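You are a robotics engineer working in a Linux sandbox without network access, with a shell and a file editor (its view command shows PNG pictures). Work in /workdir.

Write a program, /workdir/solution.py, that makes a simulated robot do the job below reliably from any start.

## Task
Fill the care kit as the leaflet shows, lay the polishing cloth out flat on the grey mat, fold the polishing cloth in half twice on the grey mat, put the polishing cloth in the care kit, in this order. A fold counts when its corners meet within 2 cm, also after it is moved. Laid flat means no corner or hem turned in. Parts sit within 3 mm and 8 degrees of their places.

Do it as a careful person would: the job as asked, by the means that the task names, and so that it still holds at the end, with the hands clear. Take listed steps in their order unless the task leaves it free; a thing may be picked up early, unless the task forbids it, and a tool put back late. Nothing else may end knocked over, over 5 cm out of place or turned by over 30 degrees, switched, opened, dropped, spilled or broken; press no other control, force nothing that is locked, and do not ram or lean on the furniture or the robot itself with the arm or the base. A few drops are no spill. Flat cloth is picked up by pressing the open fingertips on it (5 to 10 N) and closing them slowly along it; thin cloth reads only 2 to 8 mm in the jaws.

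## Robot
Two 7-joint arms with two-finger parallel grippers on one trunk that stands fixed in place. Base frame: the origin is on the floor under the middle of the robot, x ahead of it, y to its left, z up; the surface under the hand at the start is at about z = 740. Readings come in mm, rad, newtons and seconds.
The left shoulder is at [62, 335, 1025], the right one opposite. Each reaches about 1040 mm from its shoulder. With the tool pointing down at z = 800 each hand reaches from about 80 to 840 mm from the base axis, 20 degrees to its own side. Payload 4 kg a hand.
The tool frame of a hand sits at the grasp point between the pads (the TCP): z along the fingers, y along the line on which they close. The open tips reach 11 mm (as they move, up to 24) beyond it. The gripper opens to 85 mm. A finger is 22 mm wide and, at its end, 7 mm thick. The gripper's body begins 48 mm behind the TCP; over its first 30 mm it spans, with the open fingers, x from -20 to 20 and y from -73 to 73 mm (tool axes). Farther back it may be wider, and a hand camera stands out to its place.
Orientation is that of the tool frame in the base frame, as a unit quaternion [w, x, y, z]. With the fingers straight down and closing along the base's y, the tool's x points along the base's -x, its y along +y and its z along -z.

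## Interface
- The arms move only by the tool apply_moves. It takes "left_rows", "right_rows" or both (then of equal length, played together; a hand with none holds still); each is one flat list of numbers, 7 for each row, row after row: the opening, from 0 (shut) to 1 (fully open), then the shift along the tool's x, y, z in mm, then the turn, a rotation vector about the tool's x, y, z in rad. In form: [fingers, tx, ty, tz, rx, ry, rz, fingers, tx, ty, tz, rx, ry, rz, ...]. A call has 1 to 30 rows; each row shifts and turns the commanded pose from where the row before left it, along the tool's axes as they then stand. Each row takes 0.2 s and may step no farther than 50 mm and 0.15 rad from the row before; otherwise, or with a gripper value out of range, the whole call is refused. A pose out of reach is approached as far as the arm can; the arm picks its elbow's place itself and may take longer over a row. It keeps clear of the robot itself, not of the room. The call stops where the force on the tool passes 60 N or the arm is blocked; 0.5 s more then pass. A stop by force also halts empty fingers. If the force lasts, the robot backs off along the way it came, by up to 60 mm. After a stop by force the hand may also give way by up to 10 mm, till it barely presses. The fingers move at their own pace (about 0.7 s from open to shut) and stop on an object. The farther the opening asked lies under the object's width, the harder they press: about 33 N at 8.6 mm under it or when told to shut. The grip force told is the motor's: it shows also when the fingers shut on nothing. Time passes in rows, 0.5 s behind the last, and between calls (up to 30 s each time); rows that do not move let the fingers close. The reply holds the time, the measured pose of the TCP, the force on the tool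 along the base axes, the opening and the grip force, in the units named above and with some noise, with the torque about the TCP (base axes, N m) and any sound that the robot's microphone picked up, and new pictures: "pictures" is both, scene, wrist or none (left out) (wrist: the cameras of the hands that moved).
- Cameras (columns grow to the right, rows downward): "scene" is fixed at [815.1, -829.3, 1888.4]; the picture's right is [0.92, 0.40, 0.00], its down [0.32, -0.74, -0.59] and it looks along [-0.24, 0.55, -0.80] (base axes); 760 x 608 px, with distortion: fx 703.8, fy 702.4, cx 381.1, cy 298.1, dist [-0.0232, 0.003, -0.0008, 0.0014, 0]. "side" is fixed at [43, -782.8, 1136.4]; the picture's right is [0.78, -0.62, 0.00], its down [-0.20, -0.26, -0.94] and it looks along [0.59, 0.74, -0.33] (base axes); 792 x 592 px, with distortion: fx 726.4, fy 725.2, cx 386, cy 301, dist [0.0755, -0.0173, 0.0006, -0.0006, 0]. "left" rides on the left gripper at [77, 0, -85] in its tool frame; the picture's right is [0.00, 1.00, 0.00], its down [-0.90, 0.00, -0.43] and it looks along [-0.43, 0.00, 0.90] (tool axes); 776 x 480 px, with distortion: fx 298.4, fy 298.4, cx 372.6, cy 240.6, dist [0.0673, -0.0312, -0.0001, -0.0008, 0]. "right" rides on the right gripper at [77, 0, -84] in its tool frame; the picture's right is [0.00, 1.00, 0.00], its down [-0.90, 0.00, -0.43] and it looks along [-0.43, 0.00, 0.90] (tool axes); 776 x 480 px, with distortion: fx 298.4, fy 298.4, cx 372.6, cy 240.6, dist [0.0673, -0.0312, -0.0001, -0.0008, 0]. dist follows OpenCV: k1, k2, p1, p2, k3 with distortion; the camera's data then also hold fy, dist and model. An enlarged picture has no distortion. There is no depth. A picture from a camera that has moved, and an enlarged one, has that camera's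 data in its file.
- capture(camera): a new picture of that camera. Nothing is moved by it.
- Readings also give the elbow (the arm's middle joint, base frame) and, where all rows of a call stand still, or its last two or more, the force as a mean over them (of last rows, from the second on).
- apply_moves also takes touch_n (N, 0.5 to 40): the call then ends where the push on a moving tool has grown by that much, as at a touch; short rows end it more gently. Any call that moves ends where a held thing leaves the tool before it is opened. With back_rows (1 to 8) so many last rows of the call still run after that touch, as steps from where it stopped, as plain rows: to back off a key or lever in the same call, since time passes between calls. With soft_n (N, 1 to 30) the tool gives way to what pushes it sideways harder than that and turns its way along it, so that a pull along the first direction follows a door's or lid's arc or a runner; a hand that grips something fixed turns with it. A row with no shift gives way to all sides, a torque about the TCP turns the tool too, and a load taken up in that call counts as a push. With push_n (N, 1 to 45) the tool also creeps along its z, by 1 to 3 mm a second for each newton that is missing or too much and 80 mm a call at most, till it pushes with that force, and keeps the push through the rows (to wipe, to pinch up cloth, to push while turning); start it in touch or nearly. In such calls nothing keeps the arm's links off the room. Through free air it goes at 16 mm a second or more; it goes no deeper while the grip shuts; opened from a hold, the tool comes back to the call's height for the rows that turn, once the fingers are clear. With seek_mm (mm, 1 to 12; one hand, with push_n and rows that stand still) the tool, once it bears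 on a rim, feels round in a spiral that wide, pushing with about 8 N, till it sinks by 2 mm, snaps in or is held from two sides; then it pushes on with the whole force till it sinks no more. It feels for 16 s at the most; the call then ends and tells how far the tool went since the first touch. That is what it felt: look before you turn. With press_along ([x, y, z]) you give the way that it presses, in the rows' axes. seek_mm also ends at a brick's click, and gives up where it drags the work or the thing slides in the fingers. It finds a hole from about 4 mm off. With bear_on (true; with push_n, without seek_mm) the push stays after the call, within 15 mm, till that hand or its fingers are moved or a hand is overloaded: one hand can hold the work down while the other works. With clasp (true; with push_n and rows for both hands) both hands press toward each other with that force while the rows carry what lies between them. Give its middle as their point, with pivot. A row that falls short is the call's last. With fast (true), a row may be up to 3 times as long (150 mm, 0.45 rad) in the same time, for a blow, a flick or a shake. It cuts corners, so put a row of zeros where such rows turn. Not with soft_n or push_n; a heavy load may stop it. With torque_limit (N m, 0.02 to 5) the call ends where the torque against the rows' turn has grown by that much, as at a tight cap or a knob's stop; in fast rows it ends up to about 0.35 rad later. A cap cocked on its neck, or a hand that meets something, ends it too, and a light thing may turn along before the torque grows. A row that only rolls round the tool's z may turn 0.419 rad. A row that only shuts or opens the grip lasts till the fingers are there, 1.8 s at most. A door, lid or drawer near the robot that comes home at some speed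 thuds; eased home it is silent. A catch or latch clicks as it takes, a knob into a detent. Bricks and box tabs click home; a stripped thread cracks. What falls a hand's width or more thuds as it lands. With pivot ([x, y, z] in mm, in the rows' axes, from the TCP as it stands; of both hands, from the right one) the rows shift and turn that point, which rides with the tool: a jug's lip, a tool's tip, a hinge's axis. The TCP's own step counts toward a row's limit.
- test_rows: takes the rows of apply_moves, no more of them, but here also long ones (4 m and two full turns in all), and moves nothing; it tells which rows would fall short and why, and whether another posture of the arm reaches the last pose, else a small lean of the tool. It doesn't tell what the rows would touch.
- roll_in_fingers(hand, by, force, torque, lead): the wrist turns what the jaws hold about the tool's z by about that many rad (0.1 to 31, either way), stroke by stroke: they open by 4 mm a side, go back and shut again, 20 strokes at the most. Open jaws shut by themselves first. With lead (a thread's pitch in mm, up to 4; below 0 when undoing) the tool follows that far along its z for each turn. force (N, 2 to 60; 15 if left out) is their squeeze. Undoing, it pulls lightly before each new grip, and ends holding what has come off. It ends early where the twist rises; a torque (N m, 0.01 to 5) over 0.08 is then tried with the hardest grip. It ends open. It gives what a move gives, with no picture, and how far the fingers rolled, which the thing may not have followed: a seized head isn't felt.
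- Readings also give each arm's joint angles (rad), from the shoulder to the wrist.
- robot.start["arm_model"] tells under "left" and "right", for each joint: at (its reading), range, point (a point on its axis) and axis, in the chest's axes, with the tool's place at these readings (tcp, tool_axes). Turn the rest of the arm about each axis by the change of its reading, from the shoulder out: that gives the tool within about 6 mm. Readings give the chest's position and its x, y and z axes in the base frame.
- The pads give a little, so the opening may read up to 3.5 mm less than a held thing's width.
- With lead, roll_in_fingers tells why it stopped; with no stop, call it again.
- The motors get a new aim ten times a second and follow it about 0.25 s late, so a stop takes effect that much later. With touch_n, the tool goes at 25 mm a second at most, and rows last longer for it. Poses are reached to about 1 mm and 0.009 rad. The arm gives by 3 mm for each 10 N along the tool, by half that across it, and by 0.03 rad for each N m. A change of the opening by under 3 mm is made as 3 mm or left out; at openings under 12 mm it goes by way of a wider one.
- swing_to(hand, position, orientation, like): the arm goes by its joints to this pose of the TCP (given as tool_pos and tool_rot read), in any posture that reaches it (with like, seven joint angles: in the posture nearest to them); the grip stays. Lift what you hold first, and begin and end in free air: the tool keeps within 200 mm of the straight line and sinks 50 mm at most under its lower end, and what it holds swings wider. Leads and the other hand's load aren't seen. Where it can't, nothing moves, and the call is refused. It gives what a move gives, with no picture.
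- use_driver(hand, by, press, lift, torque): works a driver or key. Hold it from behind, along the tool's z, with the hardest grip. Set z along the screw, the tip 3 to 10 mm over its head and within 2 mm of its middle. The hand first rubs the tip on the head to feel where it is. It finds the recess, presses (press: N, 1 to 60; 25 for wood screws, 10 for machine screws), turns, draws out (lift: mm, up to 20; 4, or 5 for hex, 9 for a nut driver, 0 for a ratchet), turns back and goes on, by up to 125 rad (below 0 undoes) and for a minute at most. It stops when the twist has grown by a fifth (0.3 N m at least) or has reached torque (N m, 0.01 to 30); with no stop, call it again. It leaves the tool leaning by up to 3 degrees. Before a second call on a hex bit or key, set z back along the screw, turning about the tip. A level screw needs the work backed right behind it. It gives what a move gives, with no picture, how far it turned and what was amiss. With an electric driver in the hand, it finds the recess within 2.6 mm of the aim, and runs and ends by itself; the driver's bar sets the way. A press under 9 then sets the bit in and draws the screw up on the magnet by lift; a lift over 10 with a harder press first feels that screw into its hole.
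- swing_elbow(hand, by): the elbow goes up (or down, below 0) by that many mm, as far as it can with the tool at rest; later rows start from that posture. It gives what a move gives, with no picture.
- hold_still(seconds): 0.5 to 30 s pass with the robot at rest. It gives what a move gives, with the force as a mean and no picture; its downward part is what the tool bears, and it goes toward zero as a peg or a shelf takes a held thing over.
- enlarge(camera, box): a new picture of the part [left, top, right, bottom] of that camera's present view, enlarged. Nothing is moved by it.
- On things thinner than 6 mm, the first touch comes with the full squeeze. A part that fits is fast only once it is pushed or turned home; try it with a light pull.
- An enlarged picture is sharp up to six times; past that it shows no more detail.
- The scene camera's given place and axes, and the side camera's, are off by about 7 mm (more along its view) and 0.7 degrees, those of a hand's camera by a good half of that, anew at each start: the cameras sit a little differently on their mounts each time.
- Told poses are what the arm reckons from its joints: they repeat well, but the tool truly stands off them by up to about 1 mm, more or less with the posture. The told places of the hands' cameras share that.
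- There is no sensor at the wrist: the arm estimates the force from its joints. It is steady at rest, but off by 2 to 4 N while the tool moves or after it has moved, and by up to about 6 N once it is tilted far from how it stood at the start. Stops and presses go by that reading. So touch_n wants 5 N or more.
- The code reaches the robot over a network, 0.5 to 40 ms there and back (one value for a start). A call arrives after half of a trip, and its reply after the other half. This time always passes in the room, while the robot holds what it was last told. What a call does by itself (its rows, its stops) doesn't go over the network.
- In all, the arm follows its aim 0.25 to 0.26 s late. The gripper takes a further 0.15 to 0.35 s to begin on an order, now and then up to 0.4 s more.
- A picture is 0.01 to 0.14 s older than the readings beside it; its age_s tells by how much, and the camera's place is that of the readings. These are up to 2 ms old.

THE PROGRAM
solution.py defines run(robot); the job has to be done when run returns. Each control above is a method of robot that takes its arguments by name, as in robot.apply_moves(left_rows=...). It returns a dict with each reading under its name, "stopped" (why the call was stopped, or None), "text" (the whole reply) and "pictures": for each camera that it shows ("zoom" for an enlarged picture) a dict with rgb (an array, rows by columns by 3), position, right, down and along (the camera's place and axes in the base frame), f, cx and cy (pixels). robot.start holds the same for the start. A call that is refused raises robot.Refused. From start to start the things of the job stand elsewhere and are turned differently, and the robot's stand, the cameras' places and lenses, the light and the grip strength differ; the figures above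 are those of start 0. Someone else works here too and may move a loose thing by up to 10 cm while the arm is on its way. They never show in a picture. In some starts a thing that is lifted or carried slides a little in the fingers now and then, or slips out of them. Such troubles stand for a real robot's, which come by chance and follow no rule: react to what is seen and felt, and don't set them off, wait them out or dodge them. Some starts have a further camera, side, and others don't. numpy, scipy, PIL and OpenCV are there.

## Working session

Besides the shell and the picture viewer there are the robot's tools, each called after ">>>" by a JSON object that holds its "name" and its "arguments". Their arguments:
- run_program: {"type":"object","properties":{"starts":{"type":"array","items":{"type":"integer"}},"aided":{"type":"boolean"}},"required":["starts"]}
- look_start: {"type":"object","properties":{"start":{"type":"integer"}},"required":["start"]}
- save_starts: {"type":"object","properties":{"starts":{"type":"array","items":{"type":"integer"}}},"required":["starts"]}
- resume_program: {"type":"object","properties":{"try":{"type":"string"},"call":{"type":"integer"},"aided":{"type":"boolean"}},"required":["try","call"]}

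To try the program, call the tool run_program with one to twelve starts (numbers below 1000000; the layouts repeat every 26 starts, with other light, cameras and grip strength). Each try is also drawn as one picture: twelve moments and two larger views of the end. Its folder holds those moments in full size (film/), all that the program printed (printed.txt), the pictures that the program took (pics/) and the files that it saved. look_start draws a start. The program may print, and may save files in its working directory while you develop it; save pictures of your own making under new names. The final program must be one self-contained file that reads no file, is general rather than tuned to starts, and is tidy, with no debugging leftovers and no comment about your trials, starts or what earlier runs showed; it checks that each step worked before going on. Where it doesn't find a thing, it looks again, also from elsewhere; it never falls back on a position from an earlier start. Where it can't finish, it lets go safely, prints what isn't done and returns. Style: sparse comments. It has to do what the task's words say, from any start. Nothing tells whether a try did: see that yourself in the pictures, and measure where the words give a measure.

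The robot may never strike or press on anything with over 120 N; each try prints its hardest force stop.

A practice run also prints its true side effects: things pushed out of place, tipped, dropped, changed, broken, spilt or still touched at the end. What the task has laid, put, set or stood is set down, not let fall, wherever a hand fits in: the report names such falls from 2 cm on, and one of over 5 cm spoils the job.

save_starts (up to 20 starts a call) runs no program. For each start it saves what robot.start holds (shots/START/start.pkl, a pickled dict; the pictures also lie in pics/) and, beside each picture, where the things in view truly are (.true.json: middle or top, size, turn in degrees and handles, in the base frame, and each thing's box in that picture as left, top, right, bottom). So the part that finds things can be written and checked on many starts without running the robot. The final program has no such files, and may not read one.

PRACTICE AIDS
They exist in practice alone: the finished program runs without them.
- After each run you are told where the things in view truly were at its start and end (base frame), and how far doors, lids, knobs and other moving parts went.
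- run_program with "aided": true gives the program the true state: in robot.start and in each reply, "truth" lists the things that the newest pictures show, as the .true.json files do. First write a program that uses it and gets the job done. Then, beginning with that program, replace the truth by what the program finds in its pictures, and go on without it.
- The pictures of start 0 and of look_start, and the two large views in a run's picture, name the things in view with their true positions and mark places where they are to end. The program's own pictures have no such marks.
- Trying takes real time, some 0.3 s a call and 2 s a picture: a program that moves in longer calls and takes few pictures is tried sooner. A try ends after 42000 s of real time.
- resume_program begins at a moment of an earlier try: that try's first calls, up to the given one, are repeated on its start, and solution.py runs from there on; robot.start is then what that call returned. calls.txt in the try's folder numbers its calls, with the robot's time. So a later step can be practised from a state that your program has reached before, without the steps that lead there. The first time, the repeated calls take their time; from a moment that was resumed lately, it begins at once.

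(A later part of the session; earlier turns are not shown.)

```bash
cd /workdir && cat src/f_arms.py src/g_parts.py
```

```text
# ---------------------------------------------------------------- motion

SHOULDER = {"left": vec(62, 335, 1025), "right": vec(62, -335, 1025)}
WRIST, WRIST_RANGE = 309.5, (285, 706)
EASY_JOINTS = [-0.3, 0.5, -0.8, 1.8, 0.6, 0.9, -0.9]
PATIENCE = 1300.0

Pose = namedtuple("Pose", "place axes width", defaults=(None, None, None))


class Blocked(Trouble):
    """A move was stopped by force or fell short."""


class Slipped(Trouble):
    """What was held is no longer in the fingers."""


def touching(point, axes, width=0.0):
    """The pose that puts the lowest edge of the fingertips at the point."""
    rise = 11 * abs(axes[2, 0]) + (width / 2 + 5) * abs(axes[2, 1])
    shift = level(axes[:, 0]) * 6 * np.clip(axes[2, 0] * 4, -1, 1)
    return Pose(point - axes[:, 2] * tip_length(width) + UP * rise + shift, axes, width)


def stretch(hand, pose):
    return norm(pose.place - WRIST * pose.axes[:, 2] - SHOULDER[hand])


def in_reach(hand, pose):
    return WRIST_RANGE[0] < stretch(hand, pose) < WRIST_RANGE[1]


def least_lean(hand, point, azimuth, least):
    return next((lean for lean in range(least, 60, 2) if stretch(hand, touching(point, aim(azimuth, lean))) < WRIST_RANGE[1]), 60)


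class Arms:
    """Moves the hands through legs: dicts of hand -> Pose, with optional "step" (mm a row) and "rows"."""

    def __init__(self, robot):
        self.robot, self.reply, self.attempts = robot, robot.start, 0
        self.mounts = {hand: np.zeros(6) for hand in HANDS}
        self.goal = {hand: self.pose(hand) for hand in HANDS}

    def read(self, hand, name):
        return self.reply[f"{hand}_{name}"]

    def pose(self, hand):
        w, x, y, z = self.read(hand, "tool_rot")
        return Pose(vec(*self.read(hand, "tool_pos")), Rotation.from_quat([x, y, z, w]).as_matrix(),
                    min(self.read(hand, "grip_width"), 85.0))

    def moved(self, hand, shift, width=None):
        return Pose(self.goal[hand].place + shift, None, width)

    def split(self, legs, step):
        now = {hand: self.goal[hand] for hand in HANDS if any(hand in leg for leg in legs)}
        path = []
        for leg in legs:
            end = {hand: Pose(*(a if b is None else b for a, b in zip(now[hand], leg.get(hand, Pose())))) for hand in now}
            spin = {hand: Rotation.from_matrix(now[hand].axes.T @ end[hand].axes).as_rotvec() for hand in now}
            count = math.ceil(max([leg.get("rows", 1)] + [norm(v) / 0.14 for v in spin.values()]
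                                  + [norm(end[hand].place - now[hand].place) / leg.get("step", step) for hand in now]))
            for s in np.arange(1, count + 1) / count:
                path.append({hand: Pose(a.place + (end[hand].place - a.place) * s,
                                        a.axes @ Rotation.from_rotvec(spin[hand] * s).as_matrix(),
                                        a.width + (end[hand].width - a.width) * s) for hand, a in now.items()})
            now = end
        return path

    def rows(self, path):
        rows = {}
        for hand in path[0]:
            last, flat = self.goal[hand], []
            for pose in (entry[hand] for entry in path):
                flat += [np.clip(pose.width / 85, 0, 1), *(last.axes.T @ (pose.place - last.place)),
                         *Rotation.from_matrix(last.axes.T @ pose.axes).as_rotvec()]
                last = pose
            rows[hand + "_rows"] = [float(v) for v in flat]
        return rows

    def resync(self, hands, exact):
        """Takes the measured pose for the commanded one; unless exact, only where they clearly differ."""
        for hand in hands:
            goal, now = self.goal[hand], self.pose(hand)
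            turned = Rotation.from_matrix(goal.axes.T @ now.axes).magnitude() > 0.015
            self.goal[hand] = Pose(now.place, now.axes if exact or turned else goal.axes, goal.width)

    def go(self, *legs, step=45.0, holding=(), **options):
        """Plays the legs; True if they ran to the end, False if a touch ended them."""
        path, setbacks = self.split(legs, step), 0
        while path:
            batch = path[:30]
            self.reply = self.robot.apply_moves(**self.rows(batch), **options)
            self.goal.update(batch[-1])
            stopped = self.reply["stopped"] or ""
            short = re.search(r"out of reach.*?row (\d+)", self.reply["text"])
            if stopped or short or "push_n" in options:
                self.resync(batch[0], "now the measured" in self.reply["text"])
            row = re.search(r"row (\d+)", stopped) or short
            if stopped and row:
                for hand, pose in batch[min(int(row[1]), len(batch)) - 1].items():
                    self.goal[hand] = self.goal[hand]._replace(width=pose.width)
            for hand in holding:
                if not self.holds(hand):
                    raise Slipped(f"the {hand} hand lost its hold")
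            if stopped and "left the tool" not in stopped:
                if "touch_n" in options or "push_n" in options:
                    return False
                raise Blocked(stopped)
            if not row:
                path = path[30:]
                continue
            setbacks += 1
            if setbacks > 6:
                raise Blocked("a pose is out of reach")
            path = path[int(row[1]) - bool(stopped):]
            if path:
                path = self.split([path[0]], step) + path[1:]
        return True

    def holds(self, hand):
        """Shut fingers hold cloth if they stand apart at all; fingers round a part, if they press."""
        return 0.8 < self.read(hand, "grip_width") < 16 if self.goal[hand].width < 1 else self.read(hand, "finger_force") > 4

    def release(self):
        """Lowers what is still held until it bears on something, opens the hands and lifts them."""
        for hand in HANDS:
            if self.holds(hand):
                self.go({hand: Pose(level(self.goal[hand].place, TABLE + 25)), "step": 6}, touch_n=6)
            if self.goal[hand].width < 85:
                self.go({hand: Pose(width=min(85, self.pose(hand).width + 14)), "rows": 4}, *self.risen(hand))

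    def risen(self, *hands, height=125):
        """The leg, if one is needed, that lifts the hands clear of the things on the table."""
        places = {hand: self.goal[hand].place for hand in hands}
        leg = {hand: Pose(level(place, TABLE + height)) for hand, place in places.items() if place[2] < TABLE + height - 5}
        return [{**leg, "step": 25}] if leg else []

    def check_time(self):
        """Ends a loop of attempts that leads nowhere."""
        self.attempts += 1
        if self.attempts > 150 or self.reply["t"] > PATIENCE:
            raise Trouble("too many attempts have failed")

    def tension(self):
        return (self.read("right", "contact_force")[1] - self.read("left", "contact_force")[1]) / 2

    def look(self, *legs, free=True, **options):
        """Moves, lets the arms settle and gives the views of the hands that moved."""
        hands = [hand for hand in HANDS if any(hand in leg for leg in legs)]
        path = self.split(legs + ({hands[0]: Pose()},), options.pop("step", 45.0))
        if len(path) > 30:
            self.go(*path[:-1], **options)
            path = path[-1:]
        self.go(*path, pictures="wrist", **options)
        self.resync([hand for hand in hands if free and norm(self.pose(hand).place - self.goal[hand].place) > 2], False)
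        pictures = self.reply["pictures"]
        return {hand: View(pictures.get(hand) or self.robot.capture(camera=hand)["pictures"][hand],
                           self.mounts[hand], self.pose(hand)) for hand in hands}

    def at_ease(self, hand):
        """The elbow is up or a little out, and neither shoulder nor wrist is bent backward."""
        now, joints = self.pose(hand), self.read(hand, "joint angles")
        line = unit(now.place - WRIST * now.axes[:, 2] - SHOULDER[hand])
        out, elbow = unit(np.cross(UP, line)), self.read(hand, "elbow") - SHOULDER[hand]
        swivel = math.degrees(math.atan2(SIDE[hand] * elbow @ out, elbow @ np.cross(line, out)))
        return -15 < swivel < 45 and joints[1] > 0 and joints[5] > 0 and abs(joints[6] - EASY_JOINTS[6]) < 2

    def swing(self, hand, pose):
        """Takes the arm to the pose in its easy posture; False where it can't get there that way."""
        x, y, z, w = Rotation.from_matrix(pose.axes).as_quat().tolist()
        try:
            self.reply = self.robot.swing_to(hand=hand, position=pose.place.tolist(), orientation=[w, x, y, z], like=EASY_JOINTS)
        except self.robot.Refused:
            return False
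        self.goal[hand] = self.goal[hand]._replace(place=pose.place, axes=pose.axes)
        if self.reply["stopped"]:
            self.resync([hand], True)
        return not self.reply["stopped"]

    def ease(self):
        for hand in HANDS:
            if not self.at_ease(hand) and not self.swing(hand, self.goal[hand]):
                with contextlib.suppress(self.robot.Refused):
                    self.reply = self.robot.swing_elbow(hand=hand, by=400)

    def facing(self, hand, azimuth):
        """Legs that roll the upright hand to the azimuth by the way that unwinds the wrist."""
        now = bearing(self.goal[hand].axes[:, 0])
        wound = -SIDE[hand] * math.degrees(self.read(hand, "joint angles")[6])
        change = min((wrap(azimuth - now) + k for k in (0, 360, -360)), key=lambda c: abs(wound + c))
        return [{hand: Pose(None, aim(now + change * s))} for s in (0.5, 1)]


# ---------------------------------------------------------------- filling the kit

Grip = namedtuple("Grip", "hand azimuth lean room useful")

INSERTING = 50, 25              # azimuth and lean of the right hand at the sockets
RIGHTING_LEAN = 55              # a toppled part is taken at this lean and turned by a right angle


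def upright(seen):
    return seen.axis[2] > 0.7


def grasp(part, seen, axes):
    """The open hand round the part."""
    width = 2 * part.radius
    if abs(seen.axis[2]) > 0.7:
        base = seen.foot if upright(seen) else seen.foot + seen.axis * part.height
        return Pose(base + UP * part.grip - axes[:, 2] * (tip_length(width) - 1), axes, width + 16)
    point = seen.foot + seen.axis * min(part.grip, part.height / 2 + 2) - UP * min(part.radius - 2.5, 10)
    return touching(point, axes, width)._replace(width=width + 16)


def workable(hand, pose):
    return in_reach(hand, pose) and in_reach(hand, pose._replace(place=level(pose.place, TABLE + 125)))


def room(pose, obstacles):
    """The hand's least level distance from upright cylinders (x, y, top, radius) that reach up to it."""
    tip, half = tip_length(pose.width), pose.width / 2
    points = [(x, s * (half + y), tip - z) for x in (-12, 12) for s in (1, -1) for y, z in ((0, 0), (9, 0), (10, 20), (18, 40), (28, 62))]
    points += [(x, y, z) for x, z, wide in ((-22, -48, 45), (22, -48, 45), (60, -75, 25), (102, -80, 25), (-45, -80, 35), (-75, -110, 30))
               for y in (-wide, 0, wide)]
    points = pose.place + np.array(points) @ pose.axes.T
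    gaps = np.linalg.norm(points[:, None, :2] - obstacles[:, :2], axis=2) - obstacles[:, 3]
    return float(np.min(gaps, where=points[:, 2:] < obstacles[:, 2] + 6, initial=99))


class Packer:
    """Only the right hand reaches the sockets; what is too far for it, the left hand brings nearer."""

    def __init__(self, arms, mat, kit, views):
        self.arms, self.mat, self.kit = arms, mat, kit
        self.seated = []
        self.seen = {part: locate(part, views, mat.at(50, 370), (290, 220)) for part in PARTS}
        self.note_cloth(views)

    def note_cloth(self, views):
        chart = Chart(self.mat.at(z=CLOTH + 6), (260, 360), 2.0)
        self.cloth = chart.points[::4, ::4][cloth_mask(views, chart)[::4, ::4] > 0]

    def socket(self, part, z=KIT_FLOOR):
        return self.kit.at(*SOCKETS[PARTS.index(part), :2], z)

    def empty(self):
        return [i for i, part in enumerate(PARTS) if part not in self.seated]

    def obstacles(self, but):
        rim = [(x, y) for x in (-262, 40) for y in range(-105, 106, 15)] + [(x, y) for y in (-112, 112) for x in range(-260, 41, 15)]
        rows = [[*self.kit.at(x, y, KIT_RIM), 2] for x, y in rim]
        for part, seen in self.seen.items():
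            if seen and part is not but:
                for share in (0.25, 0.75):
                    middle = seen.foot + seen.axis * part.height * share
                    rows.append([*middle[:2], seen.foot[2] + sink(part, -seen.axis), part.radius])
        return np.array(rows)

    def rest(self, hand):
        place = self.mat.at(-150, 0) if hand == "right" else self.mat.at(-170, 0)
        return {hand: Pose(vec(max(place[0], 450), 570 if hand == "left" else -290, TABLE + 250), aim(0, 22), 85)}

    def call(self, hand):
        """Clears the table's middle for one hand."""
        other = HANDS[hand == "left"]
        if norm(self.arms.goal[other].place - self.rest(other)[other].place) > 10:
            self.arms.go(*self.arms.risen(other), self.rest(other))
        self.arms.ease()

    # Looking

    def search(self, part):
        """Looks over the whole table, from other places each time."""
        arms, mat = self.arms, self.mat
        for back, height in ((-130, 300), (-40, 330), (-170, 230)):
            views = []
            for y, azimuth in ((0, 0), (130, 15), (-110, -15)):
                views += arms.look(*arms.risen(*HANDS, height=170), {
                    hand: Pose(level(vec(max(470, mat.x + back), np.clip(mat.y, -40, 30) + SIDE[hand] * 210 + 30 + y), TABLE + height), aim(azimuth, 25), 85)
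                    for hand in HANDS}).values()
            self.note_cloth(views)
            found = [locate(part, views, mat.at(x, y), half) for x, y, half in ((50, 380, (290, 210)), (-30, 0, (210, 200)), (-20, -330, (220, 160)))]
            self.seen[part] = max(filter(None, found), key=lambda seen: seen.score, default=None)
            if self.seen[part]:
                return
        raise Trouble(f"the {part.name} is not to be seen")

    def viewpoints(self, hand, point):
        """Two or three poses in reach from which the point is seen near and aslant."""
        for offset in (0, -40, 40, -80, 80, -110):
            for lean in (25, 44):
                azimuth = bearing(point - SHOULDER[hand]) + offset
                ahead, aside = heading(azimuth), heading(azimuth + 90)
                aside *= np.sign(aside @ vec(-1, 0.5, 0))
                poses = [Pose(level(point, TABLE + 125) - ahead * back + aside * out, aim(azimuth, max(lean, least)), 85)
                         for back, out, least in ((160, 0, 33), (85, 70, 0), (110, -100, 0))]
                if all(in_reach(hand, pose) for pose in poses[:2]):
                    return [pose for pose in poses if in_reach(hand, pose)]
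        raise Blocked("a part cannot be looked at")

    def inspect(self, part, hand):
        """Finds the part and its neighbours anew from close by."""
        point = self.seen[part].foot
        self.call(hand)
        views = [self.arms.look(*self.arms.risen(hand), {hand: pose})[hand] for pose in self.viewpoints(hand, point)[:2]]
        self.seen[part] = locate(part, views, point, (130, 130))
        for other, seen in self.seen.items():
            if other is not part and other not in self.seated:
                found = locate(other, views, point, (130, 130))
                self.seen[other] = found if found and found.score > 0.6 else seen

    def check_sockets(self, parts):
        arms, kit = self.arms, self.kit
        self.call("right")
        views = [arms.look(*arms.risen("right"), {"right": Pose(kit.at(-125, y, TABLE + 150), aim(kit.yaw + 20, 25), 85)})["right"] for y in (-70, 20)]
        self.kit = track_kit(views, kit, [i for i, part in enumerate(PARTS) if part not in parts]) or kit
        self.seated = [part for part in parts if is_seated(part, views, self.socket(part))]
        self.seen.update({part: Sighting(self.socket(part), UP, 1.0) for part in parts})

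    # Planning

    def choose_grip(self, part, seen):
        """The hand and attitude that leave room round the part; a useful grip can insert it or, if toppled, right it."""
        obstacles, options = self.obstacles(part), []
        for hand in HANDS:
            radial = bearing(seen.foot - SHOULDER[hand])
            around = radial + np.arange(-100, 101, 10)
            if upright(seen):
                attitudes = [(azimuth, lean) for lean in {"left": (20, 32, 44), "right": INSERTING[1:]}[hand] for azimuth in around]
            elif seen.axis[2] < -0.7:
                attitudes = [(azimuth, RIGHTING_LEAN) for azimuth in around]
            else:
                footward = bearing(-seen.axis)
                attitudes = [(footward, RIGHTING_LEAN)] + [(footward + flip, lean) for flip in (0, 180) for lean in (25, 10, -10)]
            for azimuth, lean in attitudes:
                pose, askew = grasp(part, seen, aim(azimuth, lean)), abs(wrap(azimuth - radial))
                if askew < 105 and workable(hand, pose):
                    gap = room(pose, obstacles)
                    useful = hand == "right" if upright(seen) else lean == RIGHTING_LEAN
                    merit = min(gap, 22) + 4 * min(gap - 6, 0) + 16 * useful - 0.05 * askew - 0.15 * abs(lean - 25) * upright(seen)
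                    options.append((merit, Grip(hand, wrap(azimuth), lean, gap, useful)))
        return max(options, default=(0, None))[1]

    def free_spot(self, part, grip):
        """A bare place from which the part can be taken usefully; gives the part's pose there, the hand's and its azimuth."""
        hand, seen, others = grip.hand, self.seen[part], self.obstacles(part)
        held, righting = grasp(part, seen, aim(grip.azimuth, grip.lean)), grip.lean == RIGHTING_LEAN

        def merit(spot):
            bare = min(np.linalg.norm(self.cloth[:, :2] - spot[:2], axis=1).min(initial=200),
                       (np.linalg.norm(others[:, :2] - spot[:2], axis=1) - others[:, 3]).min() - 25) - part.radius
            y = self.mat.local(spot)[1] - MAT_HALF
            return min(bare, 45) + 3 * min(bare - 15, 0) + 8 * (y > 0) - 15 * (abs(y) < part.radius + 4) - 0.05 * abs(spot[0] - 530)

        best = -np.inf, None
        for spot in sorted((self.mat.at(x, y) for x in range(-175, -20, 25) for y in range(80, 340, 25)), key=merit, reverse=True):
            for offset in (-90, 90, -75, 75) if righting else (0, -30, 30, -60, 60, -85, 85, -100, 100):
                azimuth = bearing(spot - SHOULDER[hand]) + SIDE[hand] * offset
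                axes = aim(azimuth, grip.lean - 90 * righting)
                spin = axes @ held.axes.T
                axis = spin @ seen.axis
                goal = Sighting(spot + UP * sink(part, axis) - level(axis) * part.height / 2, axis, 1.0)
                pose = Pose(goal.foot + spin @ (held.place - seen.foot), axes, held.width)
                onward = all(workable(hand, pose._replace(axes=aim(azimuth, lean))) for lean in (grip.lean, grip.lean - 45 * righting)) \
                    and workable(hand, pose) and self.choose_grip(part, goal)
                gap = min(room(pose, others), onward.room, 20) - 25 * (not onward.useful) if onward else -np.inf
                if gap > 12:
                    return goal, pose, azimuth
                best = max(best, (gap, (goal, pose, azimuth)), key=lambda option: option[0])
        if best[1] is None:
            raise Trouble(f"there is no free place for the {part.name}")
        return best[1]

    # Handling

    def take(self, part, grip):
        arms, hand, width = self.arms, grip.hand, 2 * part.radius
        pose = grasp(part, self.seen[part], aim(grip.azimuth, grip.lean))
        arms.go({hand: pose._replace(place=level(pose.place, TABLE + 125))}, {hand: pose._replace(place=pose.place + UP * 45), "step": 25},
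                {hand: pose, "step": 14}, {hand: Pose()}, {hand: Pose(width=width + 3)}, {hand: Pose(width=width - 7 - 3 * (part.colour == "black")), "rows": 2},
                {hand: Pose(), "rows": 2})
        if not arms.holds(hand) or arms.pose(hand).width > width + 4:
            raise Slipped(f"the {part.name} was missed")

    def carry(self, part, hand, *poses, clear=0.0):
        """Legs that lift the part just over all that is in the way and take it to above the poses."""
        now, base = self.arms.goal[hand], self.seen[part].foot[2] - sink(part, self.seen[part].axis)
        track = np.linspace(now.place[:2], poses[-1].place[:2], 40)
        things = np.vstack([self.obstacles(part), np.c_[self.cloth[:, :2], np.tile((TABLE + 32, 0), (len(self.cloth), 1))]])
        gaps = np.linalg.norm(things[:, None, :2] - track, axis=2).min(1) - things[:, 3]
        top = things[gaps < part.radius + 40, 2].max(initial=max(base, TABLE + clear)) + 10
        z = now.place[2] - base + max(top, base + 10, TABLE + clear)
        return [{hand: Pose(level(now.place, z)), "step": 18}] + [{hand: Pose(level(pose.place, z), pose.axes)} for pose in poses]

    def move(self, hand, *legs, **options):
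        return self.arms.go(*legs, step=30, holding=[hand], **options)

    def let_go(self, part, hand):
        arms = self.arms
        arms.go({hand: Pose(width=2 * part.radius + 9), "rows": 2}, {hand: Pose(), "rows": 2}, {hand: arms.moved(hand, UP * 36), "step": 14},
                *arms.risen(hand))

    def set_down(self, part, hand, place):
        self.move(hand, {hand: Pose(place + UP * 14), "step": 20})
        self.move(hand, {hand: Pose(place - UP * 4), "step": 6}, touch_n=6)
        self.let_go(part, hand)

    def shift(self, part, grip):
        """Brings the part to a free place, and rights it on the way if the grip allows."""
        hand = grip.hand
        goal, pose, azimuth = self.free_spot(part, grip)
        self.take(part, grip)
        turning = [Pose(pose.place, aim(azimuth, grip.lean))] * (grip.lean == RIGHTING_LEAN)
        self.move(hand, *self.carry(part, hand, *turning, pose, clear=50 * len(turning)))
        self.set_down(part, hand, pose.place)
        self.seen[part] = goal

    def insert(self, part, grip):
        arms, hand, seen = self.arms, "right", self.seen[part]
        standing = Sighting(np.zeros(3), UP, 1.0)
        self.take(part, grip)
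        for attempt in range(3):
            kit, axes = self.kit, aim(self.kit.yaw + INSERTING[0], INSERTING[1])
            reach = grasp(part, standing, axes).place
            before = self.socket(part, INSERT_TOP + 22) - heading(kit.yaw) * 70
            legs = self.carry(part, hand, Pose(before + reach, axes)) if attempt == 0 else []
            self.move(hand, *legs, {hand: Pose(before + reach, axes), "step": 20})
            view = arms.look({hand: Pose()}, holding=[hand])[hand]
            self.kit = track_kit([view], kit, self.empty()) or kit
            if norm(self.kit.at() - kit.at()) < 15:
                break
        due = arms.pose(hand).place - reach
        reach = reach + due - foot_in_hand(part, view, due, unit(level(axes[:, 0])))
        self.move(hand, {hand: Pose(self.socket(part, INSERT_TOP + 22) + reach), "step": 24}, {hand: Pose(self.socket(part, INSERT_TOP + 12) + reach)})
        self.move(hand, {hand: Pose(self.socket(part, KIT_FLOOR - 3) + reach), "step": 5}, touch_n=8)

        def depth():
            return INSERT_TOP + reach[2] - arms.pose(hand).place[2]

        self.note(f"inhand {reach - grasp(part, standing, axes).place} depth {depth():.1f}")
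        press = {"push_n": 10, "press_along": (axes.T @ -UP).tolist()}
        if depth() < 12:
            self.move(hand, {hand: Pose(), "rows": 5}, **press)
        if depth() < 4:
            self.move(hand, {hand: Pose(), "rows": 8}, seek_mm=5, **press)
        if depth() < 4:
            floor = self.kit.at(-120, 0, KIT_FLOOR)
            self.move(hand, {hand: arms.moved(hand, UP * 25), "step": 12}, {hand: Pose(level(floor, INSERT_TOP + 22) + reach)})
            self.set_down(part, hand, floor + reach)
            self.seen[part] = seen._replace(foot=floor)
        else:
            self.let_go(part, hand)
            self.check_sockets(self.seated + [part])

    def advance(self, part):
        if self.seen[part] is None or not self.choose_grip(part, self.seen[part]):
            self.search(part)
        before = self.seen[part]
        grip = self.choose_grip(part, before)
        if grip is None:
            raise Trouble(f"the {part.name} is out of reach")
        self.inspect(part, grip.hand)
        seen = self.seen[part]
        again = seen and self.choose_grip(part, seen)
        if again and again.hand == grip.hand and norm(seen.foot - before.foot) < 30:
            (self.insert if upright(seen) and again.useful else self.shift)(part, again)

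    def fill(self):
        mishap = False
        while len(self.seated) < len(PARTS):
            part = PARTS[self.empty()[0]]
            self.arms.check_time()
            try:
                if mishap:
                    self.arms.release()
                mishap = False
                self.advance(part)
            except (Slipped, Blocked):
                mishap, self.seen[part] = True, None

    def note(self, tag):
        pass
```

```bash
cd /workdir && cat src/e_cloth_sight.py src/i_run.py
```

```text
# ---------------------------------------------------------------- seeing the cloth

CLOTH, CLOTH_SIZE = TABLE + 1, 300.0

Tip = namedtuple("Tip", "place index angle inward")


def yellowness(rgb):
    return (rgb[..., :2].min(2) - rgb[..., 2]) / (rgb.max(2) + 10)


def cloth_mask(views, chart):
    """Where every view that has a clear look shows yellow."""
    least = np.full(chart.points.shape[:2], np.inf)
    for view in views:
        tone = view.sample(yellowness(cv2.GaussianBlur(view.rgb, (0, 0), 0.7)), chart.points)
        least = np.minimum(least, np.where(view.sample(view.clear, chart.points) > 0.99, tone, np.inf))
    least[np.isinf(least)] = 0
    disc = cv2.getStructuringElement(cv2.MORPH_ELLIPSE, (11, 11))
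    core = cv2.dilate(cv2.erode(np.uint8(least > 0.36), np.ones((3, 3))), disc, iterations=2)
    return cv2.morphologyEx(core & (least > 0.2), cv2.MORPH_CLOSE, disc)


class Outline:
    """The cloth's rim as seen from above: a point every millimetre, counter-clockwise."""

    def __init__(self, views, centre, azimuth=0.0):
        chart = Chart(centre, (340, 460), 1.0)
        mask = cloth_mask(views, chart)
        self.inside = chart.points[cv2.distanceTransform(mask, cv2.DIST_L2, 3) > 22] - UP
        rims = cv2.findContours(mask, cv2.RETR_EXTERNAL, cv2.CHAIN_APPROX_NONE)[0]
        rim = max(rims, key=cv2.contourArea, default=None)
        self.area = 0.0 if rim is None else cv2.contourArea(rim) / CLOTH_SIZE ** 2
        if self.area < 0.04:
            raise Trouble("the cloth is not to be seen")
        rim = ndimage.gaussian_filter1d(rim[:, 0].astype(float), 1.2, axis=0, mode="wrap")
        points = chart.place(rim[:, 1], rim[:, 0]) - UP
        if np.cross(points, np.roll(points, -1, 0))[:, 2].sum() < 0:
            points = points[::-1]
        run = np.cumsum(np.linalg.norm(points - np.roll(points, 1, 0), axis=1))
        self.points = np.stack([np.interp(np.arange(int(run[-1])), run, p, period=run[-1]) for p in points.T], 1)
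        self.centre = self.points.mean(0)

        # Sides and corners of the box-like shape, from the far left corner round by the left side.
        self.azimuth = azimuth + wrap(cv2.minAreaRect(self.points[:, :2].astype(np.float32))[2] - azimuth, 90)
        ends = [self.extreme(self.azimuth + 45 + 90 * k) for k in range(4)]
        self.corners = self.points[ends]
        self.sides = [self.between(a, b) for a, b in zip(ends, np.roll(ends, -1))]
        self.lengths = np.linalg.norm(self.corners - np.roll(self.corners, -1, 0), axis=1)

    def extreme(self, azimuth):
        return int(np.argmax(self.points @ heading(azimuth)))

    def along(self, index, steps):
        return unit(self.points[(index + steps) % len(self.points)] - self.points[index])

    def between(self, first, last):
        return np.roll(self.points, -first, 0)[:(last - first) % len(self.points) + 1]

    def middle(self, side):
        points = self.sides[side]
        return points[len(points) // 2]

    def tips(self, scale=18):
        ahead, behind = (np.roll(self.points, s, 0) - self.points for s in (-scale, scale))
        angle = np.degrees(np.arctan2(np.cross(ahead, behind)[:, 2], (ahead * behind).sum(1))) % 360
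        sharpest = ndimage.minimum_filter1d(angle, 2 * scale, mode="wrap")
        return [Tip(self.points[i], i, angle[i], unit(unit(ahead[i]) + unit(behind[i])))
                for i in np.flatnonzero((angle == sharpest) & (angle < 128))]

    def breadth(self, tip):
        """The angle that the rim makes well behind a tip; a corner that lies doubled is narrow."""
        ways = [self.points[(tip.index + 90 * s) % len(self.points)] - self.points[(tip.index + 15 * s) % len(self.points)] for s in (-1, 1)]
        return (bearing(ways[0]) - bearing(ways[1])) % 360

    def ends(self, ahead):
        """Left and right end of the far (1) or near (-1) edge; a ripple's tip stands out ahead, not aside."""
        return [self.points[self.extreme(self.azimuth + SIDE[hand] * (90 - 28 * ahead))] for hand in HANDS]

    def line(self, side):
        """A point on the side's middle part and the unit vector along it."""
        points = self.sides[side]
        points = points[len(points) // 5:len(points) - len(points) // 5]
        return points.mean(0), unit(np.arange(len(points)) @ (points - points.mean(0)))

    def is_open(self):
        """All four corners are out; ripples may remain."""
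        return self.area > 0.83 and self.lengths.min() > 225

    def is_sharp(self, corner):
        return any(tip.angle < 112 and norm(tip.place - self.corners[corner]) < 5 for tip in self.tips())

    def is_flat(self):
        return self.area > 0.92 and self.lengths.min() > 277 and all(map(self.is_sharp, range(4)))

    def is_strip(self):
        """Halves that miss each other make the shape longer or wider."""
        return self.area > 0.44 and 280 < self.lengths[::2].min() and (self.lengths < (313, 158, 313, 158)).all()

    def is_square(self):
        return 0.21 < self.area < 0.266 and 122 < self.lengths.min() and self.lengths.max() < 161


# ---------------------------------------------------------------- the job

def survey(arms):
    """Finds the mat and the kit and calibrates the hand cameras on them; gives both and the views taken."""
    for x, y, z in ((520, 230, 330), (580, 150, 380), (480, 320, 300), (600, 280, 400)):
        high = {hand: Pose(vec(x, SIDE[hand] * y, TABLE + z), aim(0, 28), 85) for hand in HANDS}
        for hand in HANDS:
            if not arms.swing(hand, high[hand]):
                arms.go({hand: Pose(level(arms.goal[hand].place, TABLE + 320))}, *arms.facing(hand, 0))
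        views = arms.look(high)
        mat, kit = find_mat(list(views.values())), find_kit(views["right"], vec(700, -300, 0), (250, 250))
        if mat is None or kit is None:
            continue
        views = list(views.items())
        for azimuth, y, z in ((-60, 40, 230), (60, -20, 150)):
            views += arms.look({"right": Pose(kit.at(-110, y, TABLE + 150), aim(azimuth, 25)),
                                "left": Pose(mat.at(-110, 200 + azimuth, TABLE + z), aim(-azimuth, 25))}).items()
        mat, kit, error = calibrate(views, arms.mounts, mat, kit)
        if error < 0.8:
            return mat, kit, [view for _, view in views]
    raise Trouble("the mat and the kit are not to be seen")


def run(robot):
    arms, packer, folder = Arms(robot), None, None
    try:
        mat, kit, views = survey(arms)
        packer = Packer(arms, mat, kit, views)
        packer.fill()
        folder = Folder(arms, mat, packer.kit)
        folder.put_away()
        packer.kit = folder.kit
        packer.check_sockets(PARTS)
        packer.fill()
    except (Trouble, robot.Refused) as trouble:
        print("Stopped:", trouble)
        with contextlib.suppress(Trouble, robot.Refused):
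            arms.release()
    with contextlib.suppress(Trouble, robot.Refused):
        arms.go(*arms.risen(*HANDS, height=200))
    missing = [f"seat the {part.name}" for part in PARTS if not packer or part not in packer.seated]
    missing += ("lay the cloth flat", "fold it once", "fold it again", "put it in the kit")[folder.stage if folder else 0:]
    print("Not done: " + "; ".join(missing) if missing else "The kit is filled, and the cloth lies folded in it.")
```

```bash
cd /workdir && cat src/h_cloth.py
```

```text
# ---------------------------------------------------------------- handling the cloth

V = dict(press=4, tail=18, inset=11, drag=70, pre=26, thick=2.4, pin=42, dx=-20, dy=4.5, iron=-0.5, release=36)
LEANING, UPRIGHT = {"left": 26, "right": 22}, {"left": 44, "right": 2}


def abreast(points, azimuth, tilt=0.0, width=0.0, leans=LEANING):
    """Both hands leaning toward each other, closing along the azimuth, tilted that way too."""
    return {hand: touching(point, turn(heading(azimuth - 90), tilt) @ aim(azimuth - 90 * SIDE[hand], leans[hand]), width)
            for hand, point in points.items()}


def either_side(centre, azimuth, half):
    return {hand: centre + heading(azimuth + 90) * SIDE[hand] * half for hand in HANDS}


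class Folder:
    """A fold is made by pinching both ends of its line, lifting, and drawing the hanging halves down flat."""

    CORNER_PINCH = 38

    def __init__(self, arms, mat, kit):
        self.arms, self.mat, self.kit = arms, mat, kit
        self.chance = np.random.default_rng(0)
        self.stage, self.slants = 0, []

    def look(self, *legs, azimuth=0.0):
        back = max(-120, 510 - self.mat.x)
        above = {hand: Pose(self.mat.at(back, SIDE[hand] * 115, TABLE + 260), aim(0, 22), 85) for hand in HANDS}
        views = self.arms.look(*legs, above)
        self.arms.ease()
        return Outline(views.values(), self.mat.at(z=CLOTH + 1), azimuth)

    def on_mat(self, cloth):
        return abs(self.mat.local(cloth.points)).max() < MAT_HALF + 10

    def in_kit(self, cloth):
        x, y = self.kit.local(cloth.points).T
        return -260 < x.min() and x.max() < -INSERT_HALF[0] and abs(y).max() < INSERT_HALF[1]

    def aside(self, hand):
        return {hand: Pose(self.mat.at(-110, SIDE[hand] * 430, TABLE + 260), aim(0, 20), 85)}

    def lifted(self, height, hands=HANDS):
        return {hand: self.arms.moved(hand, UP * height) for hand in hands}

    def pinch(self, grip, width, *approach, press=3.2, pace=6):
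        """Presses the open tips on the cloth and shuts them slowly; grip(height, opening) gives the poses."""
        arms, hands = self.arms, list(grip(0, 0))
        closing = np.linspace(width, 13, int((width - 13) / pace) + 1)[1:]
        arms.go(*approach, grip(14, width))
        arms.go(*(grip(z, width) for z in (5, 0, -press, -press)), *(grip(-press, w) for w in closing), grip(-2, 0), grip(-2, 0))
        return all(arms.holds(hand) for hand in hands)

    def plough(self, pins, azimuth, widths, thickness, leans, again=False):
        """Each hand's far finger pins the cloth while its near one slides along the mat and pushes the edge up against it."""
        most = max(widths.values())

        def grip(z, w):
            poses = {}
            for hand, pin in pins.items():
                own = min(w, widths[hand])
                tilt = math.degrees(math.asin(thickness / (max(own, 14) + 6)))
                poses.update(abreast({hand: pin - heading(azimuth) * own / 2 + UP * z}, azimuth, tilt, own, leans))
            return poses

        beside = {hand: pose._replace(place=pose.place + heading(azimuth + 90) * SIDE[hand] * 30) for hand, pose in grip(110, most).items()}
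        approach = [grip(2, w) for w in np.linspace(0, most, 8)] if again else [beside, grip(45, most)]
        if not self.pinch(grip, most, *approach, press=V["press"], pace=4):
            raise Slipped("an edge was missed")

    def unpinch(self, grip, width):
        """Opens the tips on the cloth, which smooths the pleat out again."""
        openings = [0, 0, *np.linspace(0, width, int(width / 10) + 1)[1:], width, width]
        self.arms.go(*(grip(-1.4, w) for w in openings), *(grip(z, width) for z in (4, 13, 31)))

    # Laying flat

    def corner_grip(self, hand, tip, way, inset=0.0, splay=0.0):
        """Pinch point, closing direction and tool axes next to a tip, or None where the hand can't work."""
        point = tip + way * (V["tail"] + self.CORNER_PINCH / 2) - np.cross(UP, way) * SIDE[hand] * inset
        x, y = self.mat.local(point)
        azimuth = wrap(bearing(way) + (90 - splay) * SIDE[hand])
        lean = least_lean(hand, point + UP * 60, azimuth, 20 if x > 110 else 10)
        axes = aim(azimuth, lean)
        if abs(azimuth) > 80 or lean > 50 or not (-215 < x < 180 and -165 < y < 340 and in_reach(hand, touching(point, axes))):
            return None
        return point, way, axes

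    def edge_grips(self, cloth, tips):
        """Grips at both ends of the rim between two tips, turned so that the wrists stay apart."""
        for splay in range(0, 35, 5):
            grips = {hand: self.corner_grip(hand, tip.place, cloth.along(tip.index, -50 * SIDE[hand]), V["inset"], splay) for hand, tip in tips.items()}
            if all(grips.values()) and norm(np.subtract(*(point - axes[:, 2] * WRIST for point, _, axes in grips.values()))) > 145:
                return grips
        return None

    def tail_grip(self, hand, cloth):
        tip = cloth.points[cloth.extreme(90 * SIDE[hand])]
        way = cloth.points[np.linalg.norm(cloth.points - tip, axis=1) < 70].mean(0) - tip
        grip = self.corner_grip(hand, tip, unit(unit(way) - vec(0, SIDE[hand] * 0.3, 0)))
        if grip is None:
            raise Blocked("the cloth's tail is out of reach")
        return grip

    def best_edge(self, cloth, facing):
        """The two tips in reach that are most likely neighbouring corners, if possible facing that way."""
        best, tips = (4.5, None), cloth.tips()
        for right in tips:
            for left in tips:
                rim, way = len(cloth.between(right.index, left.index)), left.place - right.place
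                passed = sum(tip.angle < 110 for tip in tips if 0 < (tip.index - right.index) % len(cloth.points) < rim - 1)
                doubt = (abs(rim - 290) / 25 + max(0, rim - norm(way) - 45) / 15 + abs(wrap(bearing(way) - 90 - facing)) / 40 + passed
                         + sum(max(0, abs(tip.angle - 90) - 8) for tip in (left, right)) / 20)
                if doubt < best[0] and rim < 345 and norm(way) > 190 and self.edge_grips(cloth, {"left": left, "right": right}):
                    best = doubt, {"left": left, "right": right}
        return best[1]

    def spread(self, grips, end, drag, span=CLOTH_SIZE, length=290, ahead=1):
        """Lifts the cloth by two corners, pulls them apart and draws it down, ahead or backward, to the end."""
        arms, width = self.arms, self.CORNER_PINCH
        if not grips:
            raise Blocked("a corner is out of reach")
        half, taut = norm(grips["left"][0] - grips["right"][0]) / 2, span / 2 - V["tail"] - width
        drift = np.clip((half - taut + 3) / width, 0, 0.5)

        def grip(z, w):
            return {hand: touching(point + way * drift * (width - w) + UP * z, axes, w) for hand, (point, way, axes) in grips.items()}

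        def apart(back, z, half, w=0):
            centre = end.at(-back * ahead, 0, TABLE + z)
            points, least = either_side(centre, end.yaw, half), int(np.interp(self.mat.local(centre)[0], (-130, 100), (10, 20)))
            lean = max(least_lean(hand, level(point, TABLE + max(z, 30)) + vec(10, 0, 0), end.yaw, least) for hand, point in points.items())
            return {hand: touching(point, aim(end.yaw, lean), w) for hand, point in points.items()}

        if not self.pinch(grip, width, grip(100, width)):
            raise Slipped("a corner was missed")
        half, back, top = min(half, taut - 6), length + drag + 30, length + 30
        arms.go(self.lifted(40), apart(back - 130, top - 90, half - 4), apart(back, top, half), {**apart(back, top, half), "rows": 3}, holding=HANDS)
        self.note("hung")
        slack = arms.tension()
        while half < taut + 20 and arms.tension() - slack < 3:
            half += 2.5
            arms.go(apart(back, top, half), {**apart(back, top, half), "rows": 2}, holding=HANDS)
        self.note(f"half {half - taut} {arms.tension() - slack:.1f}")
        half -= 1.5
        arms.go(apart(length - 70 + drag, length - 70, half), apart(60 + drag / 3, 60, half), apart(-6, 20, half),
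                {**apart(2, 5, half - 7), "step": 6}, step=35, holding=HANDS)
        self.unpinch(lambda z, w: apart(2 - w / 10, z, half - 7 + w / 2, w), width + 16)

    def stroke(self, strokes):
        """Draws the shut fingertips over the cloth; strokes: hand -> (start, shift, depth)."""
        axes = {hand: aim(0, max(least_lean(hand, point + UP * 30, 0, 12) for point in (start, start + shift)))
                for hand, (start, shift, _) in strokes.items()}
        rows = 3 + int(max(norm(shift) for _, shift, _ in strokes.values()) / 10)

        def at(share, z=0):
            return {hand: touching(start + shift * share + UP * (z or -depth), axes[hand], 0) for hand, (start, shift, depth) in strokes.items()}

        self.arms.go(at(0, 70), at(0, 25), {**at(0), "step": 9}, at(0), {**at(1), "rows": rows}, at(1), {**at(1, 25), "step": 10})

    def tug(self, cloth, ahead):
        """Pulls the far (1) or near (-1) corners outward, each by what its two sides lack."""
        left, right = cloth.ends(ahead)
        across, lack = unit(left - right), max(0, CLOTH_SIZE + 1 - norm(left - right))
        out = np.cross(across, UP) * ahead
        self.stroke({hand: (corner - out * 9 - across * SIDE[hand] * 11,
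                            across * SIDE[hand] * lack / 2 + out * np.clip(CLOTH_SIZE - 2 - length, 2, 24), 1.8)
                     for hand, corner, length in zip(HANDS, (left, right), cloth.lengths[[0, 2]])})

    def brush(self, cloth, corner):
        """One hand pins the cloth while the other brushes a corner outward."""
        tip, out = cloth.corners[corner], heading(cloth.azimuth + 45 + 90 * corner)
        reach = min(35, (160 - self.mat.local(tip)[0]) / out[0]) if out[0] > 0 else 35
        self.stroke({HANDS[corner > 1]: (tip - out * 62, out * (62 + reach), -0.3), HANDS[corner < 2]: (tip - out * 280, np.zeros(3), 2.2)})

    def trail(self, hand, first, last):
        """Lets the cloth hang from one hand and draws it out across the mat, from one y to another."""
        arms, other, sense = self.arms, HANDS[hand == "left"], np.sign(last - first)

        def at(y, z, w=0):
            point = self.mat.at(-70, y + sense * w / 2, CLOTH + z)
            azimuth = bearing(point - SHOULDER[hand]) * min(1, max(z, 0) / 250)
            return {hand: touching(point, aim(azimuth, least_lean(hand, level(point, CLOTH + max(z, 40)), azimuth, 10 + int(z / 16))), w)}

        high = max(arms.goal[hand].place[2], TABLE + 200)
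        arms.go({other: Pose(level(arms.goal[other].place, high))}, self.aside(other))
        arms.go({hand: Pose(level(arms.goal[hand].place, high))}, at(first + 60 * sense, 380), at(first, 445), {**at(first, 445), "rows": 3},
                *(at(first + (last - first) * s, 445 - 425 * s) for s in (0.35, 0.7, 1)), {**at(last - 7 * sense, 5), "step": 6}, step=35, holding=[hand])
        self.unpinch(lambda z, w: at(last - 7 * sense, z, w), self.CORNER_PINCH + 8)

    def pick(self, hand, point, axes):
        def grip(z, w):
            return {hand: touching(point + UP * z, axes, w)}

        self.arms.go(self.aside(HANDS[hand == "left"]))
        if not self.pinch(grip, self.CORNER_PINCH, grip(120, self.CORNER_PINCH)):
            raise Slipped("the cloth was missed")

    def shake_out(self, cloth):
        """A trailed cloth ends in a corner, and trailed from that in the opposite one; hung between those two, it shows a third."""
        x, y = self.kit.local(cloth.centre)
        if y < 115:
            self.pick("right", self.kit.at(np.clip(x, -215, -90), np.clip(y, -55, 55), KIT_FLOOR + 3), aim(self.kit.yaw, 10))
            self.trail("right", -300, 130)
            cloth = self.look()
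        if np.ptp(cloth.points[:, 1]) < 345 or len(self.slants) > 1:
            x, y = self.mat.local(cloth.inside).T
            spots = cloth.inside[(abs(x + 20) < 150) & (y > -140)]
            if not len(spots):
                raise Trouble("the cloth is out of reach")
            point = max(self.chance.choice(spots, 8), key=lambda spot: norm(spot - cloth.centre))
            self.pick("left", point + UP, aim(0, least_lean("left", point + UP * 120, 0, 10)))
            self.trail("left", 330, -120)
            point, _, axes = self.tail_grip("left", self.look())
            self.pick("left", point, axes)
            self.trail("left", -170, 280)
            cloth = self.look()
        self.slants = [0, 0]
        diagonal = CLOTH_SIZE * 2 ** 0.5
        self.spread({hand: self.tail_grip(hand, cloth) for hand in HANDS}, Frame(*self.mat.at(-130, 55)[:2], self.mat.yaw), 10, diagonal, diagonal / 2, -1)

    def put_down(self):
        """After a mishap: lays down whatever still hangs in a hand."""
        arms = self.arms
        held = [hand for hand in HANDS if arms.goal[hand].width < 1 and arms.holds(hand)]
        arms.go({hand: Pose(width=20) for hand in HANDS if hand not in held[:1]}, {hand: Pose() for hand in HANDS})
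        if held:
            self.slants = [0]
            self.trail(held[0], *{"left": (-170, 280), "right": (-300, 130)}[held[0]])
        arms.go(self.lifted(60))

    def smooth(self, cloth):
        """Works ripples and turned corners out of a cloth that lies open."""
        brushed, tugs = [], 0
        while cloth.is_open() and self.on_mat(cloth):
            blunt = [k for k in range(4) if not cloth.is_sharp(k) and brushed.count(k) < 1 + (tugs > 0)]
            short = [k for k in range(4) if cloth.lengths[[k - 1, k]].min() < 282 and k not in brushed]
            if blunt or short and tugs > 2:
                brushed.append((blunt + short)[0])
                self.brush(cloth, brushed[-1])
            elif tugs < 4 and (cloth.lengths < (287, 292, 287, 290)).any():
                far = cloth.lengths[3] < 290 or cloth.lengths[1] >= 292 and self.mat.local(cloth.corners)[:, 0].min() < -172
                self.tug(cloth, 1 if far else -1)
                tugs += 1
            else:
                break
            cloth = self.look()
        return cloth

    def flatten(self, cloth):
        """One round. The cloth is spread by an edge: square to the mat or, to bring the next edge within reach, aslant."""
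        slants = self.slants
        tips = self.best_edge(cloth, -sum(slants[-1:]))
        if not tips or len(slants) > 6:
            self.shake_out(cloth)
            return self.look()
        if norm(tips["left"].place - tips["right"].place) < 270:
            self.stroke({hand: (tip.place + tip.inward * 13, -tip.inward * V["pre"], 1.8) for hand, tip in tips.items()})
            cloth = self.look()
            tips = {hand: min(cloth.tips(), key=lambda new: norm(new.place - tip.place + tip.inward * V["pre"])) for hand, tip in tips.items()}
        breadth = {hand: cloth.breadth(tip) for hand, tip in tips.items()}
        doubled = min(HANDS, key=breadth.get)
        aslant = slants[-1:] == [0] and (breadth[doubled] < 80 or slants[-2:] == [0, 0])
        slant = {"left": 40, "right": np.interp(self.mat.y, (20, 90), (-40, -30))}[doubled] if aslant else 0
        self.note(f"slant {slant} {breadth}")
        end = self.mat.at(-60, 30) + heading(slant) * 135 if slant else self.mat.at(118, 0)
        self.spread(self.edge_grips(cloth, tips), Frame(*end[:2], self.mat.yaw + slant), 26 if slant else V["drag"])
        slants.append(slant)
        return self.smooth(self.look())

    # Folding

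    def lay(self, grip, length, lead, release=14):
        """Draws the hanging fold down; grip(distance from the end, height, share of the way) gives the poses."""
        self.arms.go(grip(length + lead, length + 6, 0), grip(length + lead * 0.55, length - 16, 0.1), grip(length - 4, length - 26, 0.2),
                     grip(length / 2 + 2, 0.43 * length, 0.55), grip(15, 10, 1), {**grip(0, 4, 1), "step": 10}, step=20, holding=HANDS)

        def opened(back, z):
            return {hand: pose._replace(width=release) for hand, pose in grip(back, z, 1).items()}

        self.arms.go({**opened(0, 8), "rows": 3}, {**opened(-34, 24), "step": 12}, opened(-20, 120))

    def lay_square(self, end, azimuth, half, length, lead, most_tilt, clearance):
        way = heading(azimuth)

        def tilts(centre):
            return [tilt for tilt in range(0, 56, 2) if all(
                in_reach(*item) for item in abreast(either_side(centre, azimuth, half), azimuth, tilt).items())] or [30]

        first = min(tilts(end + way * (length + lead) + UP * (length + clearance)))
        last = min(most_tilt, max(tilts(end - way * 34 + UP * 20)))

        def grip(back, z, share):
            return abreast(either_side(end + way * back + UP * z, azimuth, half), azimuth, first + (last - first) * share)

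        self.arms.go(grip(length + lead, length + clearance, 0), step=30, holding=HANDS)
        self.lay(grip, length, lead, V["release"])

    def fold_once(self, cloth, width=42):
        """Gives the outline of the strip."""
        arms, mat = self.arms, self.mat
        near, far = cloth.middle(1), cloth.middle(3)
        way = unit(far - near)
        points = {"left": far - way * 13, "right": near + way * 13}
        lean = least_lean("left", points["left"] + UP * 100, bearing(way), 10)
        leans = {"left": lean, "right": max(5, lean - 22)}

        def grip(z, w):
            return {hand: touching(points[hand] + UP * z, aim(bearing(way), leans[hand]), w) for hand in HANDS}

        beside = {hand: pose._replace(place=pose.place + vec(0, SIDE[hand] * 100, 0)) for hand, pose in grip(140, width).items()}
        if not self.pinch(grip, width, beside, grip(60, width)):
            raise Slipped("an edge was missed")
        half, drag = min(137.5, norm(points["left"] - points["right"]) / 2 + 3), np.interp(mat.x, (565, 615), (-79, -70))
        end = vec(mat.x - np.interp(mat.x, (565, 615), (30, 43)), np.clip(70, mat.y - 5, mat.y + 120), CLOTH)
        tilts = {"left": (25, 42), "right": (0, 32)}

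        def hang(back, z, share):
            return {hand: touching(point, turn(heading(drag - 90), np.interp(share, (0, 1), tilts[hand])) @ aim(drag + 90, leans[hand]))
                    for hand, point in either_side(end + heading(drag) * back + UP * z, drag, half).items()}

        arms.go(self.lifted(110), hang(182, 150, 0), step=35, holding=HANDS)
        self.lay(hang, 132, 50)
        return self.look({hand: arms.moved(hand, vec(0, SIDE[hand] * 80, 40)) for hand in HANDS}, azimuth=drag + 90)

    def fold_twice(self, strip):
        """Draws the strip within reach and lays its near end on the far one; gives the outline of the square."""
        arms, mat, deep = self.arms, self.mat, {"left": 34, "right": 46}
        point, along = strip.line(2)
        frame = Frame(*point[:2], bearing(along))
        x, y = frame.local(strip.points).T
        close = y[x < x.min() + 40]
        lanes = {"left": close.max() - 17, "right": close.min() + 14}
        pins = {hand: frame.at(x[abs(y - lanes[hand]) < 8].min() + deep[hand], lanes[hand]) for hand in HANDS}
        bare = Chart(frame.at(x[y < close.min() + 40].min() + 15, close.min() + 20), (8, 12), 1.0, frame.yaw)
        for attempt in range(3):
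            self.plough(pins, frame.yaw, {hand: deep[hand] + 12 for hand in HANDS}, V["thick"] + attempt, UPRIGHT, attempt > 0)
            left_behind = cloth_mask(arms.look({"right": Pose()}, free=False).values(), bare).mean()
            self.note(f"bare {left_behind:.2f}")
            if left_behind < 0.4:
                break
        arms.go({hand: arms.moved(hand, UP * 50 + along * 15) for hand in HANDS}, step=15, holding=HANDS)

        end = Frame(min(675, mat.x + 60), np.clip(-10, mat.y - 105, mat.y + 105) - 75, 0)

        def at(x, z, share, width=0, ahead=0):
            """Both hands; with the whole share of the way gone, the held end is due at x."""
            points = {hand: end.at(x + ahead - (deep[hand] - 3 * (hand == "left")) * share, lanes[hand] - close.min(), CLOTH + z) for hand in HANDS}
            return abreast(points, end.yaw, 0, width, UPRIGHT)

        views = arms.look(at(-255, 75, -0.4), at(-205, 100, -0.2), at(-150, 112, 0), step=20, holding=HANDS, free=False)
        chart = Chart(end.at(0, 75, CLOTH + 1), (110, 150), 1.0)
        points = chart.points[cloth_mask(views.values(), chart) > 0]
        if not len(points):
            raise Slipped("the strip's far end is not to be seen")
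        tips = [points[np.argmax(points @ heading(SIDE[hand] * 45))] for hand in HANDS]
        end = Frame(*tips[1][:2], bearing(tips[0] - tips[1]) - 90)
        x, y = end.local(points).T
        end = Frame(*end.at(x[y < 30].max() - 3 + V["dx"], y[x > -30].min() + V["dy"])[:2], end.yaw)
        self.note(f"tail {np.round(end)}")
        arms.go(at(-68, 60, 0.6), at(-15, 20, 1), {**at(0, 7, 1), "step": 8}, step=20, holding=HANDS)

        # The near fingers then pin the fold while the far ones slide on, which irons out the end that was pushed up.
        def opened(x, z, width):
            return at(x, z, 1, width, width / 2)

        arms.go(*(opened(-w / 8, 7, w) for w in (0, 14, 28, 42, 56, 56, 56, 56)), {**opened(-7, 62, 56), "step": 20}, opened(-7, 62, 56))
        arms.go({**opened(-22, 62, 0), "rows": 3}, {**opened(-22, 62, 0), "rows": 3}, opened(-22, 20, 0), {**opened(-22, V["iron"], 0), "step": 8})
        arms.go(*(opened(-22, V["iron"], w) for w in (*range(0, 86, 5), 85, 85)))
        self.note("ironed")
        return self.look({**opened(-22, 25, 85), "step": 10}, opened(-22, 90, 85), azimuth=end.yaw)

    def note(self, tag):
        pass

    def look_in_kit(self):
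        arms = self.arms
        views = [arms.look({**self.aside("left"), "right": Pose(self.kit.at(-190, y, TABLE + 220), aim(self.kit.yaw, 25), 85)})["right"] for y in (70, -70)]
        self.kit = track_kit(views, self.kit, []) or self.kit
        return views

    def stow(self, square, half=56):
        """Hangs the square from its folded edge, which holds all layers, and draws it down into the kit."""
        arms, pin = self.arms, V["pin"]
        self.look_in_kit()
        point, across = square.line(1)
        frame = Frame(*point[:2], bearing(across) + 90)
        x, y = frame.local(square.points).T
        centre = (y[x < pin].min() + y[x < pin].max()) / 2
        self.plough(either_side(frame.at(pin, centre), frame.yaw, half), frame.yaw, dict.fromkeys(HANDS, pin + 14), 0.8, LEANING)
        length = CLOTH_SIZE / 2 - pin
        arms.go({hand: arms.moved(hand, heading(frame.yaw) * 40 + UP * (length + 42)) for hand in HANDS}, step=30, holding=HANDS)
        self.note("hang")
        self.lay_square(self.kit.at(-192, 0, KIT_FLOOR + 1), self.kit.yaw, half, length, 30, 28, 45)
        arms.go(self.lifted(60))
        return Outline(self.look_in_kit(), self.kit.at(-150, 0, KIT_FLOOR + 2), self.kit.yaw)

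    def reached(self, stage, cloth):
        """The cloth is as it should be after that many steps."""
        shape = (None, cloth.is_flat, cloth.is_strip, cloth.is_square, cloth.is_square)[stage]
        return stage == 0 or shape() and (self.in_kit if stage == 4 else self.on_mat)(cloth)

    def put_away(self):
        """Takes the steps in turn; one that fails is tried again or, if it has spoilt the shape, all are."""
        steps, cloth, mishap = (self.flatten, self.fold_once, self.fold_twice, self.stow), self.look(), False
        while self.stage < len(steps):
            self.arms.check_time()
            try:
                if mishap:
                    self.put_down()
                    cloth, mishap = self.look(azimuth=cloth.azimuth * (self.stage > 0)), False
                else:
                    cloth = steps[self.stage](cloth)
            except (Slipped, Blocked):
                mishap = True
                continue
            if self.reached(self.stage + 1, cloth):
                self.stage, self.slants = self.stage + 1, []
            elif not self.reached(self.stage, cloth):
                self.stage = 0
```

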